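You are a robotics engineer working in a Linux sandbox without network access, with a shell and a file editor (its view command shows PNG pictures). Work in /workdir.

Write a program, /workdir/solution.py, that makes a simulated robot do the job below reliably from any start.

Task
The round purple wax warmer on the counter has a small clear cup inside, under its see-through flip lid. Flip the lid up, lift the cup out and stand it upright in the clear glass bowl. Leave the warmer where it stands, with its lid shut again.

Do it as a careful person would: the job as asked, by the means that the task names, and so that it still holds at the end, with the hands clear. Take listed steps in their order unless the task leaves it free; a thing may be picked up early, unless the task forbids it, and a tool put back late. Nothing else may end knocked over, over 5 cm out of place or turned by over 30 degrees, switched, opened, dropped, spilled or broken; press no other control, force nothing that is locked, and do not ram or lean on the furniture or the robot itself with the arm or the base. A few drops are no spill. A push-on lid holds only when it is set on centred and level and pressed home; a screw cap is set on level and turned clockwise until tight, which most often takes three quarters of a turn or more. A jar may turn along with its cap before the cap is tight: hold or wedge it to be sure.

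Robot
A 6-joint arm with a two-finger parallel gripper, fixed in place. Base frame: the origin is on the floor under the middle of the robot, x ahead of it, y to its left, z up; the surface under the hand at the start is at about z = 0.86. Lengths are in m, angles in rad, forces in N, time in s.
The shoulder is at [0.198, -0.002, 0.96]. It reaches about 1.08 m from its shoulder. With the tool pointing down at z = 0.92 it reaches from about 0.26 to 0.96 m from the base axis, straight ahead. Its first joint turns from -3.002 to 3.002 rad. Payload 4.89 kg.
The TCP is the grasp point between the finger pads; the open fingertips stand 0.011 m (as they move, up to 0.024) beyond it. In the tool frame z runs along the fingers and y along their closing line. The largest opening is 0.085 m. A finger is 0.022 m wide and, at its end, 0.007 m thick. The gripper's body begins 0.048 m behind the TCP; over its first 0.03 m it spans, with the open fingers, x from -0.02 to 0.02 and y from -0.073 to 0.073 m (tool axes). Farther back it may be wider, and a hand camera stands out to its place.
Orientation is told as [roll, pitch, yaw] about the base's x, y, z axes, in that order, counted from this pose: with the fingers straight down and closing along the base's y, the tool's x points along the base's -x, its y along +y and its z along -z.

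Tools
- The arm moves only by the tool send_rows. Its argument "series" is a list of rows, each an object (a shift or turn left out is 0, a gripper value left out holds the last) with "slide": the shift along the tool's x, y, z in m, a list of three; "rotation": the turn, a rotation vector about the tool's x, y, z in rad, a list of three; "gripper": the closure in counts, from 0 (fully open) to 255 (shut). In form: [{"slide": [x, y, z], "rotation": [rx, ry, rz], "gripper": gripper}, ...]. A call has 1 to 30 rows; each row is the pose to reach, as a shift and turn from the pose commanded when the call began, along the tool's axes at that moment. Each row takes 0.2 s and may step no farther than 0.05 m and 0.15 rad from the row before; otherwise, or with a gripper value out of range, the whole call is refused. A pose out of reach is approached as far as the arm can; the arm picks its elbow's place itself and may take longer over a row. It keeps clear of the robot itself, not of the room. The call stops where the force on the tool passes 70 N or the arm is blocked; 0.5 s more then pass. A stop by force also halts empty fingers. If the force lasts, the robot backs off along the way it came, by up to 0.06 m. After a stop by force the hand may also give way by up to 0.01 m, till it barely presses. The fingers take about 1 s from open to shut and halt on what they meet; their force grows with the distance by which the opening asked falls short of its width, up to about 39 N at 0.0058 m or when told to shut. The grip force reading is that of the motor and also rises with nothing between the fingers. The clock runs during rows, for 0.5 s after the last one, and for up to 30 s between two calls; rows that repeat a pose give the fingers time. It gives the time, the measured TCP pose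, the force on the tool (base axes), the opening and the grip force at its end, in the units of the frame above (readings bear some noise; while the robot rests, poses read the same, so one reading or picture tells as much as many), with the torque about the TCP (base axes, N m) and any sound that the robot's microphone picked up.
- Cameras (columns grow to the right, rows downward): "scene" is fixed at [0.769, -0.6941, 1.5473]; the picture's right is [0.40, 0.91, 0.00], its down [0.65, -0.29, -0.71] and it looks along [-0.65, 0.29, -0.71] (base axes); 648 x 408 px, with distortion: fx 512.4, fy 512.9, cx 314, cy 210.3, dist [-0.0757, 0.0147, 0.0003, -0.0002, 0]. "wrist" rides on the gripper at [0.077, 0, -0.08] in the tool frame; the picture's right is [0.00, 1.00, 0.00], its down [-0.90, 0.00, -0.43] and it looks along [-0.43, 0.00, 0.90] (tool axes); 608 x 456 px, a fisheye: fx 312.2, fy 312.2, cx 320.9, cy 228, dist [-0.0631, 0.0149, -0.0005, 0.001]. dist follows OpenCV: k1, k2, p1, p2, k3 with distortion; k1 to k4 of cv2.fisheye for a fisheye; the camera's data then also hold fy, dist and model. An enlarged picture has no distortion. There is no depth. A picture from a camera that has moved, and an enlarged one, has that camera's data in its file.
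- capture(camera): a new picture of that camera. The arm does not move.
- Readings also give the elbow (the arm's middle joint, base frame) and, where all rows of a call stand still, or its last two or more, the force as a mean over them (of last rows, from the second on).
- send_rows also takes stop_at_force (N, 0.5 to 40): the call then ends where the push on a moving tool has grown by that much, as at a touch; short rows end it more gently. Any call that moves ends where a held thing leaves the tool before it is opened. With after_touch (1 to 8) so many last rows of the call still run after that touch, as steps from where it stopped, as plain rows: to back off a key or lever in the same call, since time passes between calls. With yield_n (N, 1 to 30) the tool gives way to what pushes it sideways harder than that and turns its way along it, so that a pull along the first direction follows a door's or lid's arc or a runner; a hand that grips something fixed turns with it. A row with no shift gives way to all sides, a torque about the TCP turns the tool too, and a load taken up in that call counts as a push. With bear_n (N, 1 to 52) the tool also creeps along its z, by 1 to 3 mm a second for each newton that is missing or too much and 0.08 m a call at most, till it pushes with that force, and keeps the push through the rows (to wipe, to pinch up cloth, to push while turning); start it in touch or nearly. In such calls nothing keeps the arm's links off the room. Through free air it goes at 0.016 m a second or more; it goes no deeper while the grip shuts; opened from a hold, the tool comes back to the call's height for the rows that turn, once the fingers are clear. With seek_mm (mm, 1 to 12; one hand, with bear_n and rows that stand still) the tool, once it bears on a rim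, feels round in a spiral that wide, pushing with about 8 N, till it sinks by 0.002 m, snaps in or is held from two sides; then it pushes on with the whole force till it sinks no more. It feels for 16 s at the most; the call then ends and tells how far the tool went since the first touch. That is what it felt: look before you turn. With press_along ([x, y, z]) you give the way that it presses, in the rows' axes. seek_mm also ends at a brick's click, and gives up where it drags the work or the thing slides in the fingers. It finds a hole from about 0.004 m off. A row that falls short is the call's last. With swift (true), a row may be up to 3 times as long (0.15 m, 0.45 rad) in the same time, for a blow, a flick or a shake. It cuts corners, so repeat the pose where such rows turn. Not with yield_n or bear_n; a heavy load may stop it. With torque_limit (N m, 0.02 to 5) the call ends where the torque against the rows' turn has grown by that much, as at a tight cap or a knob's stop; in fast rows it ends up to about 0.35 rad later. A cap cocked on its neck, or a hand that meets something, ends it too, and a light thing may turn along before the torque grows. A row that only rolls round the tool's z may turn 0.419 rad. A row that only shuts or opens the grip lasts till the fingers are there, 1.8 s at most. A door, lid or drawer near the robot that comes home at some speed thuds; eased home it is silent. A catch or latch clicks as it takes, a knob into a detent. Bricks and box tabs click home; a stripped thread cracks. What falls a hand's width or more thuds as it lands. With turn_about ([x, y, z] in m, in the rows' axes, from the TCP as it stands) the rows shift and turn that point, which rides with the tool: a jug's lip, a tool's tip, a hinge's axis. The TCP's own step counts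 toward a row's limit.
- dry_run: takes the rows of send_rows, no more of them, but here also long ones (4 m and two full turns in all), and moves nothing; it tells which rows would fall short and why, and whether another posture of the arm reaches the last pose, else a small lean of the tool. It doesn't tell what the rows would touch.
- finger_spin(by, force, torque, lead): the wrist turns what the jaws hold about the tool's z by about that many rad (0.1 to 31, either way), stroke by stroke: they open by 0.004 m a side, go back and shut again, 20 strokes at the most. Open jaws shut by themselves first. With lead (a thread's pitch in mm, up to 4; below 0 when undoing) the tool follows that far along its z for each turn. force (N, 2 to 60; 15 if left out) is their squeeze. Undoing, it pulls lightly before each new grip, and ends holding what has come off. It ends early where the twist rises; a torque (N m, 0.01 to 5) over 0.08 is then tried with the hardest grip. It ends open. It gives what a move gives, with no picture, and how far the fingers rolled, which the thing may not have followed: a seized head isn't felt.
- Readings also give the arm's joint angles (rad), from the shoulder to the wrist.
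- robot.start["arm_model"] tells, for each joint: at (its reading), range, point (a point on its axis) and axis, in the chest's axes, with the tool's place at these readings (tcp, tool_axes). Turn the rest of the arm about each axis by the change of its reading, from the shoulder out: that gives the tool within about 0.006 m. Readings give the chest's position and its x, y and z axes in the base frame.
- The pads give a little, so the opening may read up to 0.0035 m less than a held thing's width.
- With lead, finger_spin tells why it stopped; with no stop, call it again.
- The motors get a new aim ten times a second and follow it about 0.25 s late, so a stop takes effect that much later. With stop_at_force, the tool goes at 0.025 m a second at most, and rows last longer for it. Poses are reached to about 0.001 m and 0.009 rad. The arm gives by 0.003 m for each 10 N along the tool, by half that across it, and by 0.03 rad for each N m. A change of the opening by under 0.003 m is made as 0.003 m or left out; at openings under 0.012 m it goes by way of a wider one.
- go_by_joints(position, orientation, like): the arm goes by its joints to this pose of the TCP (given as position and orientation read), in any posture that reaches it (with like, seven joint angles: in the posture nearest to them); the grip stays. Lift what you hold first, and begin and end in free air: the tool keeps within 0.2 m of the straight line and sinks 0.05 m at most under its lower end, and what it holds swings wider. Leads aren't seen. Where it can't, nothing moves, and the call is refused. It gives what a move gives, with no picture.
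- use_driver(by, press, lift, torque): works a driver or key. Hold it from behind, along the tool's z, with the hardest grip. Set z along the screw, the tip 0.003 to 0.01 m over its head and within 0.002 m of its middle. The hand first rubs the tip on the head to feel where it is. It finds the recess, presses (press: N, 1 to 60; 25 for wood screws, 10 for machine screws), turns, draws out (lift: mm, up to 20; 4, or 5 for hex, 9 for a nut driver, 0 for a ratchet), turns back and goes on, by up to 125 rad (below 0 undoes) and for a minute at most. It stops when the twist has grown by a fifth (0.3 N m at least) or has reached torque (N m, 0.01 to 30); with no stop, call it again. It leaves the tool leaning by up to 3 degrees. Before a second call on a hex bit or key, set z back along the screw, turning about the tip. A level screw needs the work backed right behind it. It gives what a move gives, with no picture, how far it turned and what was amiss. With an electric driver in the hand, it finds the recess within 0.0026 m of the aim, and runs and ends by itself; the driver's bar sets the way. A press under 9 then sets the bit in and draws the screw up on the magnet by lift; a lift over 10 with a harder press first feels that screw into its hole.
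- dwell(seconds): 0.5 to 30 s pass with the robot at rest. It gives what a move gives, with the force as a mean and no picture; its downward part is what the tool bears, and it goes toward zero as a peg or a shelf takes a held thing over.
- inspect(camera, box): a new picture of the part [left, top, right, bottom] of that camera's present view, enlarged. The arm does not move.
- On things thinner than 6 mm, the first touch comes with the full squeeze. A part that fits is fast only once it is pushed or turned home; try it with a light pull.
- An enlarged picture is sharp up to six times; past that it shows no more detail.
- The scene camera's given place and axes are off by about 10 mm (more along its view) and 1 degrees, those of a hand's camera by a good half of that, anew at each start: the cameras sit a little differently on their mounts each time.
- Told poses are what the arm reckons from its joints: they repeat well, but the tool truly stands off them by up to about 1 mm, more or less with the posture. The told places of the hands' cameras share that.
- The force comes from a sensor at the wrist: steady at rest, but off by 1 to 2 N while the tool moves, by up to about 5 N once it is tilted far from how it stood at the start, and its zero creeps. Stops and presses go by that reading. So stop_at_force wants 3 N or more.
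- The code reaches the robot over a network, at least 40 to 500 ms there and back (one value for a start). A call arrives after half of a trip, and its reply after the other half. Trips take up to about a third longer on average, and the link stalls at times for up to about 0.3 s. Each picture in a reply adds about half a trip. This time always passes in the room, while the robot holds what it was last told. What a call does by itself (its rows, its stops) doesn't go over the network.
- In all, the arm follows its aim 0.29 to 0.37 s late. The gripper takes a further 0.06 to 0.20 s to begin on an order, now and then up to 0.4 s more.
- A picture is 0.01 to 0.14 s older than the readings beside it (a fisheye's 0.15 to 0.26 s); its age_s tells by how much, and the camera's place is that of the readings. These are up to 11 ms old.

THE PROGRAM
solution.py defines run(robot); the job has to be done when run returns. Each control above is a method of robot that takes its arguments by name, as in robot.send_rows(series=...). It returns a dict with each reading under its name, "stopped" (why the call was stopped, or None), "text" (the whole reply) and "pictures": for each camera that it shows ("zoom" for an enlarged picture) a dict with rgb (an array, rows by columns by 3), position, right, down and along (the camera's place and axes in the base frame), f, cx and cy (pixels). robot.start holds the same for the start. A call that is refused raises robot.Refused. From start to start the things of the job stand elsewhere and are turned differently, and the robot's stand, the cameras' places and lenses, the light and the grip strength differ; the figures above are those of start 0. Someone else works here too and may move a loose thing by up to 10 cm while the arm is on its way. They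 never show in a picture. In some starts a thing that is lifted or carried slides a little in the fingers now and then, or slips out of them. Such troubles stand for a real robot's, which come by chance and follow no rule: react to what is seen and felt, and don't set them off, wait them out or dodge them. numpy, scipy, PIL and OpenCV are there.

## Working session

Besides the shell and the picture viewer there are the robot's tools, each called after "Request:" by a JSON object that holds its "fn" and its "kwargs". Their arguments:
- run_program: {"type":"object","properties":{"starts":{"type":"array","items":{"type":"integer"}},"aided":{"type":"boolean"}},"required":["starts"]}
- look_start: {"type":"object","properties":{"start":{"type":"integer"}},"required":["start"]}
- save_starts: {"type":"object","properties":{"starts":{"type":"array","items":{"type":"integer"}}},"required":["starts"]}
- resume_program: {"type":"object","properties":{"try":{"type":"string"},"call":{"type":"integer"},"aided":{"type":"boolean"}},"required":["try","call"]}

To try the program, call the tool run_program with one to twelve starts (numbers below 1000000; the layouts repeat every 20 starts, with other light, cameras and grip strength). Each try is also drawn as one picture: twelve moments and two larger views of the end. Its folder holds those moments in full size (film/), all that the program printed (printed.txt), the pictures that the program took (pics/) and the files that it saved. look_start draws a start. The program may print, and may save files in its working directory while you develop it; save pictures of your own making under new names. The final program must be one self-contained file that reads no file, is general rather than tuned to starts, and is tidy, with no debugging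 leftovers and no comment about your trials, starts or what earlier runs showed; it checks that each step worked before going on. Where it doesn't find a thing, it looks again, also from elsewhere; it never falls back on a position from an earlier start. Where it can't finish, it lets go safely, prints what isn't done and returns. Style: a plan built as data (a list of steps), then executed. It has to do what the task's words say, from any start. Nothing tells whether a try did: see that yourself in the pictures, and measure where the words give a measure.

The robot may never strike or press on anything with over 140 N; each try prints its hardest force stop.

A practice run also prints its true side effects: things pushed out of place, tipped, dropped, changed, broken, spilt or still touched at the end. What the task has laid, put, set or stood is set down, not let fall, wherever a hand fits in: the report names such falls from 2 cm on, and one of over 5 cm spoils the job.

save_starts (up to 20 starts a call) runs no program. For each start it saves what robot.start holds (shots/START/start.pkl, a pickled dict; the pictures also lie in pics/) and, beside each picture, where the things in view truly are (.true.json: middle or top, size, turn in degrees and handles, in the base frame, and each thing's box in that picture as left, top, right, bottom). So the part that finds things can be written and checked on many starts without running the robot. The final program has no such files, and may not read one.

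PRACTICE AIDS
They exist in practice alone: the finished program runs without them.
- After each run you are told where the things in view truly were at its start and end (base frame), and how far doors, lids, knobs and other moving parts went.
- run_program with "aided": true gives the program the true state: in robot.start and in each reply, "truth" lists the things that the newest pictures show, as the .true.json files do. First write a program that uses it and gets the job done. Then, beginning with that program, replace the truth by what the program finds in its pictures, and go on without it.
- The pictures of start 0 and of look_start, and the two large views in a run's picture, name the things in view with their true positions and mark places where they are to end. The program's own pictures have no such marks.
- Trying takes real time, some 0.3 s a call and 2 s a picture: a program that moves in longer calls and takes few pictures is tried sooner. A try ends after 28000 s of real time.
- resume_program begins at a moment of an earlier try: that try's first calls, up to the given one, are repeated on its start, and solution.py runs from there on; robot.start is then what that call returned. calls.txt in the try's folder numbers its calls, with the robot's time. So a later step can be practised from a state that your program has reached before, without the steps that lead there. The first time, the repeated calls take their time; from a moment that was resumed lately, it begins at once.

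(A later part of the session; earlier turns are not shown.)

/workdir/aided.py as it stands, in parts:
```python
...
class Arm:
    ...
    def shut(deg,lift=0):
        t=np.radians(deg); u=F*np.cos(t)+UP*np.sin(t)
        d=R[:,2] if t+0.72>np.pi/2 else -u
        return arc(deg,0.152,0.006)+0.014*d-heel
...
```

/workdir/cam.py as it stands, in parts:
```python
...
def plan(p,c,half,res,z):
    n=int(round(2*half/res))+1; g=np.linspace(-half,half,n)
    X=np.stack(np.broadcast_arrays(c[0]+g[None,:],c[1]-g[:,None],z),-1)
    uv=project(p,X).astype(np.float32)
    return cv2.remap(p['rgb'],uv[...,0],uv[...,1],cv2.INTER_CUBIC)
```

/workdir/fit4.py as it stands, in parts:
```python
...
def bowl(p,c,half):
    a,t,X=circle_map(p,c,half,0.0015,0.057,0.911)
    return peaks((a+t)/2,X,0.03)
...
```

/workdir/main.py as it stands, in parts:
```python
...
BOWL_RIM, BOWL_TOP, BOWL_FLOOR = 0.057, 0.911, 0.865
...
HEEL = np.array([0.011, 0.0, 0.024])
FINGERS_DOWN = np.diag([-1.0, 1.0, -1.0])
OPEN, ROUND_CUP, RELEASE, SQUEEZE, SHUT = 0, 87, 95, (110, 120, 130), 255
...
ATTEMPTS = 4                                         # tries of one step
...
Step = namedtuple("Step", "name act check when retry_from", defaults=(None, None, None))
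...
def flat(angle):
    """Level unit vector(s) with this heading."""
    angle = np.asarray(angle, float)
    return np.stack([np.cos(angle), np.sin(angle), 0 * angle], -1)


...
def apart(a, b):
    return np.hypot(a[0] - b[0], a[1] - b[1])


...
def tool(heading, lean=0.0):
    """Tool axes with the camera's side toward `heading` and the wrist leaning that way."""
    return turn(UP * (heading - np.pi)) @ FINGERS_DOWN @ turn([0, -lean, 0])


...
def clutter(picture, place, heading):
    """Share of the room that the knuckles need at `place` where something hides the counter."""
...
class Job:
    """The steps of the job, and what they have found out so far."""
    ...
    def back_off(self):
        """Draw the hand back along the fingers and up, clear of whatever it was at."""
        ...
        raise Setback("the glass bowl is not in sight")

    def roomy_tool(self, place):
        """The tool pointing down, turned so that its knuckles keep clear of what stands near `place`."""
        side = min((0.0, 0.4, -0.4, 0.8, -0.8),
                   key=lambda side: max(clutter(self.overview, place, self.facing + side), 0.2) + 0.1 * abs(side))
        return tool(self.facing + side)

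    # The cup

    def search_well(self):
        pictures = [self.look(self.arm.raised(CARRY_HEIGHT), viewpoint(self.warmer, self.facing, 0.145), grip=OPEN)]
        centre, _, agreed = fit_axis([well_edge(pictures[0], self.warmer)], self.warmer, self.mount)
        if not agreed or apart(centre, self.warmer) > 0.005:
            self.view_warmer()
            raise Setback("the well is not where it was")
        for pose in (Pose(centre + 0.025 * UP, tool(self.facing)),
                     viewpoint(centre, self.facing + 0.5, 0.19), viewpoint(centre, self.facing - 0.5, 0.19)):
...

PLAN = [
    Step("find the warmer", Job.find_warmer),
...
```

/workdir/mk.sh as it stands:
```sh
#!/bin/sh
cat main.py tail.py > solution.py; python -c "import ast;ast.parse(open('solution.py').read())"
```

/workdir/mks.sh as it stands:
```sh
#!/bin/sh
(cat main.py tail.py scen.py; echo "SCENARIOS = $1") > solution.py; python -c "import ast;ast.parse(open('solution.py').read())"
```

Request:
{"fn": "run_program", "kwargs": {"starts": [3,9,10], "aided": true}}

```text
start 3: the program ran to its end; ended at 119 s after 69 calls; force stops 0; side effects: none; picture: runs/023_start3/film.png
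truly, at the start (base frame, m): dose cup middle [0.47, -0.77, 0.934], turned 0.0 degrees; glass blending bowl middle [0.293, -0.519, 0.885], turned 157.0 degrees; wax warmer lid middle [0.47, -0.769, 0.973], turned to -0.0 degrees (shut 0.0, open 105.0); tumbler middle [0.13, -0.54, 0.908], turned 180.0 degrees; makeup sponge middle [0.01, -0.52, 0.882]; makeup sponge middle [-0.04, -0.52, 0.882]; brush drying rack middle [-0.01, -0.7, 0.932], turned 180.0 degrees; powder brush middle [-0.17, -0.53, 0.867], turned -90.0 degrees; foundation brush middle [-0.17, -0.49, 0.866], turned -90.0 degrees; facial steamer switch middle [0.24, -0.711, 0.886], turned to -0.0 degrees (shut 0.0, open 44.0); facial steamer middle [0.235, -0.79, 0.977], turned -180.0 degrees; hair dryer middle [-0.258, -0.7, 0.978], turned 180.0 degrees; hair dryer stand middle [-0.27, -0.7, 0.897], turned 180.0 degrees
truly, at the end (base frame, m): dose cup middle [0.293, -0.518, 0.885], turned 1.0 degrees; glass blending bowl middle [0.293, -0.519, 0.885], turned 157.0 degrees; wax warmer lid middle [0.47, -0.769, 0.973], turned to -0.0 degrees (shut 0.0, open 105.0); wax warmer plug middle [0.46, -0.961, 1.03], turned -180.0 degrees; wax warmer middle [0.47, -0.764, 0.912], turned -180.0 degrees; facial steamer plug middle [0.39, -0.961, 1.03], turned -180.0 degrees; towel warmer plug middle [0.53, -0.961, 1.03], turned -180.0 degrees; wax warmer dial middle [0.47, -0.669, 0.888], turned to 0.0 degrees (shut 0.0, open 140.0); wax warmer cord middle [0.463, -0.922, 0.906]; wax puck middle [0.453, -0.595, 0.871], turned -173.0 degrees; wax puck middle [0.504, -0.587, 0.871], turned -173.0 degrees; bath oil jar middle [0.327, -1.031, 1.238], turned 174.0 degrees; wax puck dish middle [0.475, -0.57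, 0.867], turned -173.0 degrees; facial steamer middle [0.235, -0.79, 0.977], turned -180.0 degrees; wax puck middle [0.469, -0.548, 0.871], turned -173.0 degrees; facial steamer switch middle [0.24, -0.711, 0.886], turned to -0.0 degrees (shut 0.0, open 44.0)
truly, parts that move: wax warmer lid turns from 0 (shut) to 105 (open) degrees: -0 at the start, -0 to 102.1 on the way, -0 at the end; facial steamer switch turns from 0 (shut) to 44 (open) degrees: -0 at the start, -0 to -0 on the way, -0 at the end; wax warmer dial turns from 0 (shut) to 140 (open) degrees: 0 at the start, 0 to 0 on the way, 0 at the end; towel warmer door turns from 0 (shut) to 110 (open) degrees: 0 at the start, 0 to 0 on the way, 0 at the end; top left counter drawer slides from 0 (shut) to 359 (open) mm: 0 at the start, 0 to 0 on the way, 0 at the end
SCENARIO dropcounter0.006
Setback while trying to stand the cup in the bowl: the cup is no longer in the fingers
Done: the cup stands in the bowl and the warmer's lid is shut.
openings [0.0476] mount z 0.0066 t 118.5 warmer [ 0.4699 -0.77  ] facing 90

start 9: the program ran to its end; ended at 148 s after 82 calls; force stops 0; side effects: none; picture: runs/023_start9/film.png
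truly, at the start (base frame, m): dose cup middle [0.42, -0.72, 0.934], turned 0.0 degrees; glass blending bowl middle [0.204, -0.578, 0.885], turned -107.0 degrees; wax warmer lid middle [0.42, -0.719, 0.973], turned to -0.0 degrees (shut 0.0, open 105.0); hair dryer middle [-0.308, -0.65, 0.978], turned 180.0 degrees; nail polish bottle middle [-0.154, -0.976, 1.218], turned -179.0 degrees; nail polish bottle middle [-0.301, -0.961, 1.218], turned -175.0 degrees; nail polish cap middle [-0.154, -0.976, 1.253], turned -179.0 degrees; hair dryer cord middle [-0.293, -0.835, 0.874]; brush drying rack middle [-0.06, -0.65, 0.932], turned 180.0 degrees; hair dryer stand middle [-0.32, -0.65, 0.897], turned 180.0 degrees; nail polish bottle middle [-0.001, -0.972, 1.218], turned 179.0 degrees; nail polish cap middle [-0.001, -0.972, 1.253], turned 179.0 degrees; hair dryer plug middle [-0.52, -0.911, 1.03], turned -180.0 degrees; powder brush middle [-0.22, -0.48, 0.867], turned -90.0 degrees; makeup sponge middle [-0.09, -0.47, 0.882]; foundation brush middle [-0.22, -0.44, 0.866], turned -90.0 degrees
truly, at the end (base frame, m): dose cup middle [0.293, -0.599, 0.88], turned -24.0 degrees; glass blending bowl middle [0.2, -0.576, 0.885], turned -106.0 degrees; wax warmer lid middle [0.42, -0.719, 0.973], turned to -0.0 degrees (shut 0.0, open 105.0); wax warmer plug middle [0.41, -0.911, 1.03], turned -180.0 degrees; towel warmer plug middle [0.48, -0.911, 1.03], turned -180.0 degrees; facial steamer plug middle [0.34, -0.911, 1.03], turned -180.0 degrees; wax warmer middle [0.42, -0.714, 0.912], turned -180.0 degrees; bath oil jar middle [0.455, -0.955, 1.238], turned 177.0 degrees; wax warmer dial middle [0.42, -0.619, 0.888], turned to 0.0 degrees (shut 0.0, open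 140.0); wax warmer cord middle [0.413, -0.872, 0.906]; bath oil jar middle [0.277, -0.981, 1.238], turned 174.0 degrees; bath oil jar lid middle [0.277, -0.981, 1.273], turned 174.0 degrees; wax puck middle [0.403, -0.545, 0.871], turned -173.0 degrees; wax puck middle [0.454, -0.537, 0.871], turned -173.0 degrees; towel warmer cord middle [0.531, -0.875, 0.894]; facial steamer middle [0.185, -0.74, 0.977], turned -180.0 degrees
truly, parts that move: wax warmer lid turns from 0 (shut) to 105 (open) degrees: -0 at the start, -0 to 102.6 on the way, -0 at the end; wax warmer dial turns from 0 (shut) to 140 (open) degrees: 0 at the start, 0 to 0 on the way, 0 at the end; facial steamer switch turns from 0 (shut) to 44 (open) degrees: -0 at the start, -0 to -0 on the way, -0 at the end
SCENARIO dropcounter0.006
Setback while trying to stand the cup in the bowl: the cup is no longer in the fingers
Setback while trying to lift the cup out: the fingers do not get round the cup
Setback while trying to lift the cup out: the fingers do not get round the cup
Setback while trying to lift the cup out: the fingers do not get round the cup
Setback while trying to lift the cup out: the fingers do not get round the cup
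Not done: the cup does not stand in the bowl.
openings [] mount z -0.0091 t 147.8 warmer [ 0.4186 -0.7213] facing 90

start 10: the program ran to its end; ended at 126 s after 78 calls; force stops 0; side effects: none; picture: runs/023_start10/film.png
truly, at the start (base frame, m): dose cup middle [0.37, -0.67, 0.934], turned 0.0 degrees; glass blending bowl middle [0.147, -0.484, 0.885], turned 81.0 degrees; wax warmer lid middle [0.37, -0.669, 0.973], turned to -0.0 degrees (shut 0.0, open 105.0); nail polish bottle middle [-0.204, -0.926, 1.218], turned -179.0 degrees; hair dryer middle [-0.358, -0.6, 0.978], turned 180.0 degrees; hair dryer switch middle [-0.37, -0.573, 0.974], turned to -0.0 degrees (shut 0.0, open 44.0); hair dryer cord middle [-0.343, -0.785, 0.874]; nail polish bottle middle [-0.051, -0.922, 1.218], turned 179.0 degrees; brush drying rack middle [-0.11, -0.6, 0.932], turned 180.0 degrees; nail polish cap middle [-0.051, -0.922, 1.253], turned 179.0 degrees; hair dryer stand middle [-0.37, -0.6, 0.897], turned 180.0 degrees; nail polish bottle middle [0.075, -0.925, 1.218], turned 179.0 degrees; hair dryer plug middle [-0.57, -0.861, 1.03], turned -180.0 degrees; nail polish cap middle [0.075, -0.925, 1.253], turned 179.0 degrees; powder brush middle [-0.27, -0.43, 0.867], turned -90.0 degrees; facial steamer middle [0.135, -0.69, 0.977], turned -180.0 degrees
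truly, at the end (base frame, m): dose cup middle [0.147, -0.484, 0.885], turned -12.0 degrees; glass blending bowl middle [0.147, -0.484, 0.885], turned 81.0 degrees; wax warmer lid middle [0.37, -0.669, 0.973], turned to -0.0 degrees (shut 0.0, open 105.0); wax warmer plug middle [0.36, -0.861, 1.03], turned -180.0 degrees; towel warmer plug middle [0.43, -0.861, 1.03], turned -180.0 degrees; facial steamer plug middle [0.29, -0.861, 1.03], turned -180.0 degrees; bath oil jar middle [0.405, -0.905, 1.238], turned 177.0 degrees; wax warmer middle [0.37, -0.664, 0.912], turned -180.0 degrees; bath oil jar lid middle [0.405, -0.905, 1.273], turned 177.0 degrees; wax warmer dial middle [0.37, -0.569, 0.888], turned to 0.0 degrees (shut 0.0, open 140.0); wax warmer cord middle [0.363, -0.822, 0.906]; towel warmer cord middle [0.481, -0.825, 0.894]; wax puck middle [0.353, -0.495, 0.871], turned -173.0 degrees; wax puck middle [0.404, -0.487, 0.871], turned -173.0 degrees; facial steamer cord middle [0.231, -0.824, 0.887]; facial steamer middle [0.135, -0.69, 0.977], turned -180.0 degrees
truly, parts that move: wax warmer lid turns from 0 (shut) to 105 (open) degrees: -0 at the start, -0 to 101.8 on the way, -0 at the end; hair dryer switch turns from 0 (shut) to 44 (open) degrees: -0 at the start, -0 to -0 on the way, -0 at the end; wax warmer dial turns from 0 (shut) to 140 (open) degrees: 0 at the start, 0 to 0 on the way, 0 at the end; facial steamer switch turns from 0 (shut) to 44 (open) degrees: -0 at the start, -0 to -0 on the way, -0 at the end; top left counter drawer slides from 0 (shut) to 359 (open) mm: 0 at the start, 0 to 0 on the way, 0 at the end
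SCENARIO dropcounter0.006
Setback while trying to stand the cup in the bowl: the cup is no longer in the fingers
Done: the cup stands in the bowl and the warmer's lid is shut.
openings [0.0464, 0.0469] mount z -0.0035 t 125.3 warmer [ 0.3706 -0.6695] facing 91
```

```bash
cd /workdir && python - <<'E'
s=open('main.py').read()
old=s[s.index('    def roomy_tool(self, place):'):s.index('    # The cup\n')]
new='''    def roomy_tool(self, place):
        """The tool pointing down, turned so that fingers and knuckles keep clear of what stands near `place`."""
        def crowding(side):
            fingers = place + FINGER_SPAN * flat(self.facing + side + np.array([-0.5, 0.5]) * np.pi)
            on_rim = any(abs(apart(finger, self.bowl) - BOWL_RIM) < 0.016 for finger in fingers)
            return on_rim + max(clutter(self.overview, place, self.facing + side), 0.2) + 0.1 * abs(side)

        return tool(self.facing + min((0.0, 0.4, -0.4, 0.8, -0.8), key=crowding))

'''
s=s.replace(old,new)
s=s.replace('''FINGERS_DOWN = np.diag''','''FINGER_SPAN = 0.035                                  # from the TCP to a finger's back, round the cup
FINGERS_DOWN = np.diag''')
old=s[s.index('PLAN = ['):]
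new='''def hand_is_empty(job):
    return not job.arm.holds_cup


PLAN = [
    Step("find the warmer", Job.find_warmer),
    Step("measure the warmer", Job.measure_warmer, retry_from="find the warmer"),
    Step("find the bowl", Job.find_bowl),
    Step("flip the lid up", Job.open_lid, Job.check_lid_open),
    Step("find the cup", Job.find_cup, when=hand_is_empty),
    Step("centre the cup in the well", Job.centre_cup, Job.check_cup_centred,
         when=Job.cup_is_near_wall, retry_from="find the cup"),
    Step("lift the cup out", Job.take_cup, Job.check_cup_held, when=hand_is_empty, retry_from="find the cup"),
    Step("stand the cup in the bowl", Job.set_cup_in_bowl, Job.check_cup_in_bowl, retry_from="find the cup"),
    Step("shut the lid", Job.shut_lid, Job.check_lid_shut),
]

# What is left to do for safety when the plan cannot be finished.
WIND_UP = [
    Step("put the cup back in the well", Job.put_cup_back, when=lambda job: job.arm.holds_cup),
    Step("shut the lid", Job.shut_lid, Job.check_lid_shut, when=lambda job: job.lid_moved),
    Step("take the hand clear", Job.clear_hand),
]


def execute(job, plan):
    """Run the steps in order, going back after a setback. Tells whether the end was reached."""
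    names = [step.name for step in plan]
    setbacks = Counter()
    index = 0
    while index < len(plan):
        step = plan[index]
        try:
            if step.when is None or step.when(job):
                step.act(job)
                if step.check:
                    step.check(job)
            index += 1
        except (Setback, job.robot.Refused) as setback:
            print(f"Setback while trying to {step.name}: {setback}")
            job.back_off()
            setbacks[step.name] += 1
            if setbacks[step.name] == ATTEMPTS:
                return False
            index = names.index(step.retry_from or step.name)
    return True


def run(robot):
    job = Job(robot)
    if not execute(job, PLAN):
        execute(job, WIND_UP)
    if job.seat != "bowl":
        print("Not done: the cup is not known to stand in the bowl.")
    if job.lid_moved:
        print("Not done: the warmer's lid is not known to be shut.")
    if job.seat == "bowl" and not job.lid_moved:
        print("Done: the cup stands in the bowl and the warmer's lid is shut.")
'''
s=s.replace(old,new)
open('main.py','w').write(s)
E
./mks.sh "['dropcounter0.006','dropbowl','dropbowl','dropbowl']"
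```

```text
(no output)
```

Request:
{"fn": "run_program", "kwargs": {"starts": [9,10,4], "aided": true}}

```text
start 9: the program ran to its end; ended at 137 s after 71 calls; force stops 0; side effects: none; picture: runs/024_start9/film.png
truly, at the start (base frame, m): dose cup middle [0.42, -0.72, 0.934], turned 0.0 degrees; glass blending bowl middle [0.204, -0.578, 0.885], turned -107.0 degrees; wax warmer lid middle [0.42, -0.719, 0.973], turned to -0.0 degrees (shut 0.0, open 105.0); hair dryer middle [-0.308, -0.65, 0.978], turned 180.0 degrees; nail polish bottle middle [-0.154, -0.976, 1.218], turned -179.0 degrees; nail polish bottle middle [-0.301, -0.961, 1.218], turned -175.0 degrees; nail polish cap middle [-0.154, -0.976, 1.253], turned -179.0 degrees; hair dryer cord middle [-0.293, -0.835, 0.874]; brush drying rack middle [-0.06, -0.65, 0.932], turned 180.0 degrees; hair dryer stand middle [-0.32, -0.65, 0.897], turned 180.0 degrees; nail polish bottle middle [-0.001, -0.972, 1.218], turned 179.0 degrees; nail polish cap middle [-0.001, -0.972, 1.253], turned 179.0 degrees; hair dryer plug middle [-0.52, -0.911, 1.03], turned -180.0 degrees; powder brush middle [-0.22, -0.48, 0.867], turned -90.0 degrees; makeup sponge middle [-0.09, -0.47, 0.882]; foundation brush middle [-0.22, -0.44, 0.866], turned -90.0 degrees
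truly, at the end (base frame, m): dose cup middle [0.202, -0.578, 0.885], turned -54.0 degrees; glass blending bowl middle [0.202, -0.577, 0.885], turned -107.0 degrees; wax warmer lid middle [0.42, -0.719, 0.973], turned to -0.0 degrees (shut 0.0, open 105.0); wax warmer plug middle [0.41, -0.911, 1.03], turned -180.0 degrees; towel warmer plug middle [0.48, -0.911, 1.03], turned -180.0 degrees; facial steamer plug middle [0.34, -0.911, 1.03], turned -180.0 degrees; wax warmer middle [0.42, -0.714, 0.912], turned -180.0 degrees; bath oil jar middle [0.455, -0.955, 1.238], turned 177.0 degrees; wax warmer dial middle [0.42, -0.619, 0.888], turned to 0.0 degrees (shut 0.0, open 140.0); wax warmer cord middle [0.413, -0.872, 0.906]; bath oil jar middle [0.277, -0.981, 1.238], turned 174.0 degrees; bath oil jar lid middle [0.277, -0.981, 1.273], turned 174.0 degrees; wax puck middle [0.403, -0.545, 0.871], turned -173.0 degrees; wax puck middle [0.454, -0.537, 0.871], turned -173.0 degrees; towel warmer cord middle [0.531, -0.875, 0.894]; facial steamer middle [0.185, -0.74, 0.977], turned -180.0 degrees
truly, parts that move: wax warmer lid turns from 0 (shut) to 105 (open) degrees: -0 at the start, -0 to 102.7 on the way, -0 at the end; wax warmer dial turns from 0 (shut) to 140 (open) degrees: 0 at the start, 0 to 0 on the way, 0 at the end; facial steamer switch turns from 0 (shut) to 44 (open) degrees: -0 at the start, -0 to -0 on the way, -0 at the end; towel warmer door turns from 0 (shut) to 110 (open) degrees: 0 at the start, 0 to 0 on the way, 0 at the end
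SCENARIO dropcounter0.006
Setback while trying to stand the cup in the bowl: the cup is no longer in the fingers
Done: the cup stands in the bowl and the warmer's lid is shut.
openings [0.0453] mount z -0.009 t 136.7 warmer [ 0.4186 -0.7213] facing 90

start 10: the program ran to its end; ended at 120 s after 75 calls; force stops 0; side effects: dose cup was dropped, not set down; dose cup was let fall 6 cm into its place; picture: runs/024_start10/film.png
truly, at the start (base frame, m): dose cup middle [0.37, -0.67, 0.934], turned 0.0 degrees; glass blending bowl middle [0.147, -0.484, 0.885], turned 81.0 degrees; wax warmer lid middle [0.37, -0.669, 0.973], turned to -0.0 degrees (shut 0.0, open 105.0); nail polish bottle middle [-0.204, -0.926, 1.218], turned -179.0 degrees; hair dryer middle [-0.358, -0.6, 0.978], turned 180.0 degrees; hair dryer switch middle [-0.37, -0.573, 0.974], turned to -0.0 degrees (shut 0.0, open 44.0); hair dryer cord middle [-0.343, -0.785, 0.874]; nail polish bottle middle [-0.051, -0.922, 1.218], turned 179.0 degrees; brush drying rack middle [-0.11, -0.6, 0.932], turned 180.0 degrees; nail polish cap middle [-0.051, -0.922, 1.253], turned 179.0 degrees; hair dryer stand middle [-0.37, -0.6, 0.897], turned 180.0 degrees; nail polish bottle middle [0.075, -0.925, 1.218], turned 179.0 degrees; hair dryer plug middle [-0.57, -0.861, 1.03], turned -180.0 degrees; nail polish cap middle [0.075, -0.925, 1.253], turned 179.0 degrees; powder brush middle [-0.27, -0.43, 0.867], turned -90.0 degrees; facial steamer middle [0.135, -0.69, 0.977], turned -180.0 degrees
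truly, at the end (base frame, m): dose cup middle [0.148, -0.483, 0.885], turned 0.0 degrees; glass blending bowl middle [0.147, -0.484, 0.885], turned 81.0 degrees; wax warmer lid middle [0.37, -0.669, 0.973], turned to -0.0 degrees (shut 0.0, open 105.0); wax warmer plug middle [0.36, -0.861, 1.03], turned -180.0 degrees; towel warmer plug middle [0.43, -0.861, 1.03], turned -180.0 degrees; facial steamer plug middle [0.29, -0.861, 1.03], turned -180.0 degrees; bath oil jar middle [0.405, -0.905, 1.238], turned 177.0 degrees; wax warmer middle [0.37, -0.664, 0.912], turned -180.0 degrees; bath oil jar lid middle [0.405, -0.905, 1.273], turned 177.0 degrees; wax warmer dial middle [0.37, -0.569, 0.888], turned to 0.0 degrees (shut 0.0, open 140.0); wax warmer cord middle [0.363, -0.822, 0.906]; towel warmer cord middle [0.481, -0.825, 0.894]; wax puck middle [0.353, -0.495, 0.871], turned -173.0 degrees; wax puck middle [0.404, -0.487, 0.871], turned -173.0 degrees; facial steamer cord middle [0.231, -0.824, 0.887]; facial steamer middle [0.135, -0.69, 0.977], turned -180.0 degrees
truly, parts that move: wax warmer lid turns from 0 (shut) to 105 (open) degrees: -0 at the start, -0 to 101.8 on the way, -0 at the end; hair dryer switch turns from 0 (shut) to 44 (open) degrees: -0 at the start, -0 to -0 on the way, -0 at the end; wax warmer dial turns from 0 (shut) to 140 (open) degrees: 0 at the start, 0 to 0 on the way, 0 at the end; facial steamer switch turns from 0 (shut) to 44 (open) degrees: -0 at the start, -0 to -0 on the way, -0 at the end; top left counter drawer slides from 0 (shut) to 359 (open) mm: 0 at the start, 0 to 0 on the way, 0 at the end
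SCENARIO dropbowl
Setback while trying to stand the cup in the bowl: the cup is no longer in the fingers
Done: the cup stands in the bowl and the warmer's lid is shut.
openings [0.0475] mount z -0.0035 t 119.5 warmer [ 0.3706 -0.6695] facing 91

start 4: the program ran to its end; ended at 145 s after 66 calls; force stops 0; side effects: dose cup was let fall 5 cm into its place; picture: runs/024_start4/film.png
truly, at the start (base frame, m): dose cup middle [0.42, -0.72, 0.934], turned 0.0 degrees; glass blending bowl middle [0.228, -0.496, 0.885], turned 150.0 degrees; wax warmer lid middle [0.42, -0.719, 0.973], turned to -0.0 degrees (shut 0.0, open 105.0); tumbler middle [0.08, -0.49, 0.908], turned 180.0 degrees; facial steamer switch middle [0.19, -0.661, 0.886], turned to -0.0 degrees (shut 0.0, open 44.0); facial steamer middle [0.185, -0.74, 0.977], turned -180.0 degrees; wax puck middle [0.403, -0.545, 0.871], turned -173.0 degrees; wax puck middle [0.419, -0.498, 0.871], turned -173.0 degrees; wax warmer dial middle [0.42, -0.619, 0.888], turned to 0.0 degrees (shut 0.0, open 140.0); wax puck dish middle [0.425, -0.52, 0.867], turned -173.0 degrees; wax puck middle [0.454, -0.537, 0.871], turned -173.0 degrees; makeup sponge middle [-0.04, -0.47, 0.882]; wax warmer middle [0.42, -0.714, 0.912], turned -180.0 degrees; brush drying rack middle [-0.06, -0.65, 0.932], turned 180.0 degrees; makeup sponge middle [-0.09, -0.47, 0.882]; facial steamer plug middle [0.34, -0.911, 1.03], turned -180.0 degrees
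truly, at the end (base frame, m): dose cup middle [0.228, -0.497, 0.885], turned -5.0 degrees; glass blending bowl middle [0.228, -0.496, 0.885], turned 150.0 degrees; wax warmer lid middle [0.42, -0.719, 0.973], turned to -0.0 degrees (shut 0.0, open 105.0); wax warmer plug middle [0.41, -0.911, 1.03], turned -180.0 degrees; towel warmer plug middle [0.48, -0.911, 1.03], turned -180.0 degrees; facial steamer plug middle [0.34, -0.911, 1.03], turned -180.0 degrees; wax warmer middle [0.42, -0.714, 0.912], turned -180.0 degrees; wax warmer dial middle [0.42, -0.619, 0.888], turned to 0.0 degrees (shut 0.0, open 140.0); wax warmer cord middle [0.413, -0.872, 0.906]; wax puck middle [0.403, -0.545, 0.871], turned -173.0 degrees; wax puck middle [0.454, -0.537, 0.871], turned -173.0 degrees; towel warmer cord middle [0.531, -0.875, 0.894]; facial steamer middle [0.185, -0.74, 0.977], turned -180.0 degrees; wax puck dish middle [0.425, -0.52, 0.867], turned -173.0 degrees; facial steamer cord middle [0.281, -0.874, 0.887]; wax puck middle [0.419, -0.498, 0.871], turned -173.0 degrees
truly, parts that move: wax warmer lid turns from 0 (shut) to 105 (open) degrees: -0 at the start, -0 to 102.4 on the way, -0 at the end; facial steamer switch turns from 0 (shut) to 44 (open) degrees: -0 at the start, -0 to -0 on the way, -0 at the end; wax warmer dial turns from 0 (shut) to 140 (open) degrees: 0 at the start, 0 to 0 on the way, 0 at the end; towel warmer door turns from 0 (shut) to 110 (open) degrees: 0 at the start, 0 to 0 on the way, 0 at the end; top left counter drawer slides from 0 (shut) to 359 (open) mm: 0 at the start, 0 to 0 on the way, 0 at the end
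SCENARIO dropbowl
Setback while trying to stand the cup in the bowl: the cup is no longer in the fingers
Done: the cup stands in the bowl and the warmer's lid is shut.
openings [0.0472, 0.0475] mount z 0.0057 t 143.8 warmer [ 0.4204 -0.7213] facing 90
```

```bash
cd /workdir && ./mk.sh && cp main.py main_v3.py
```

```text
(no output)
```

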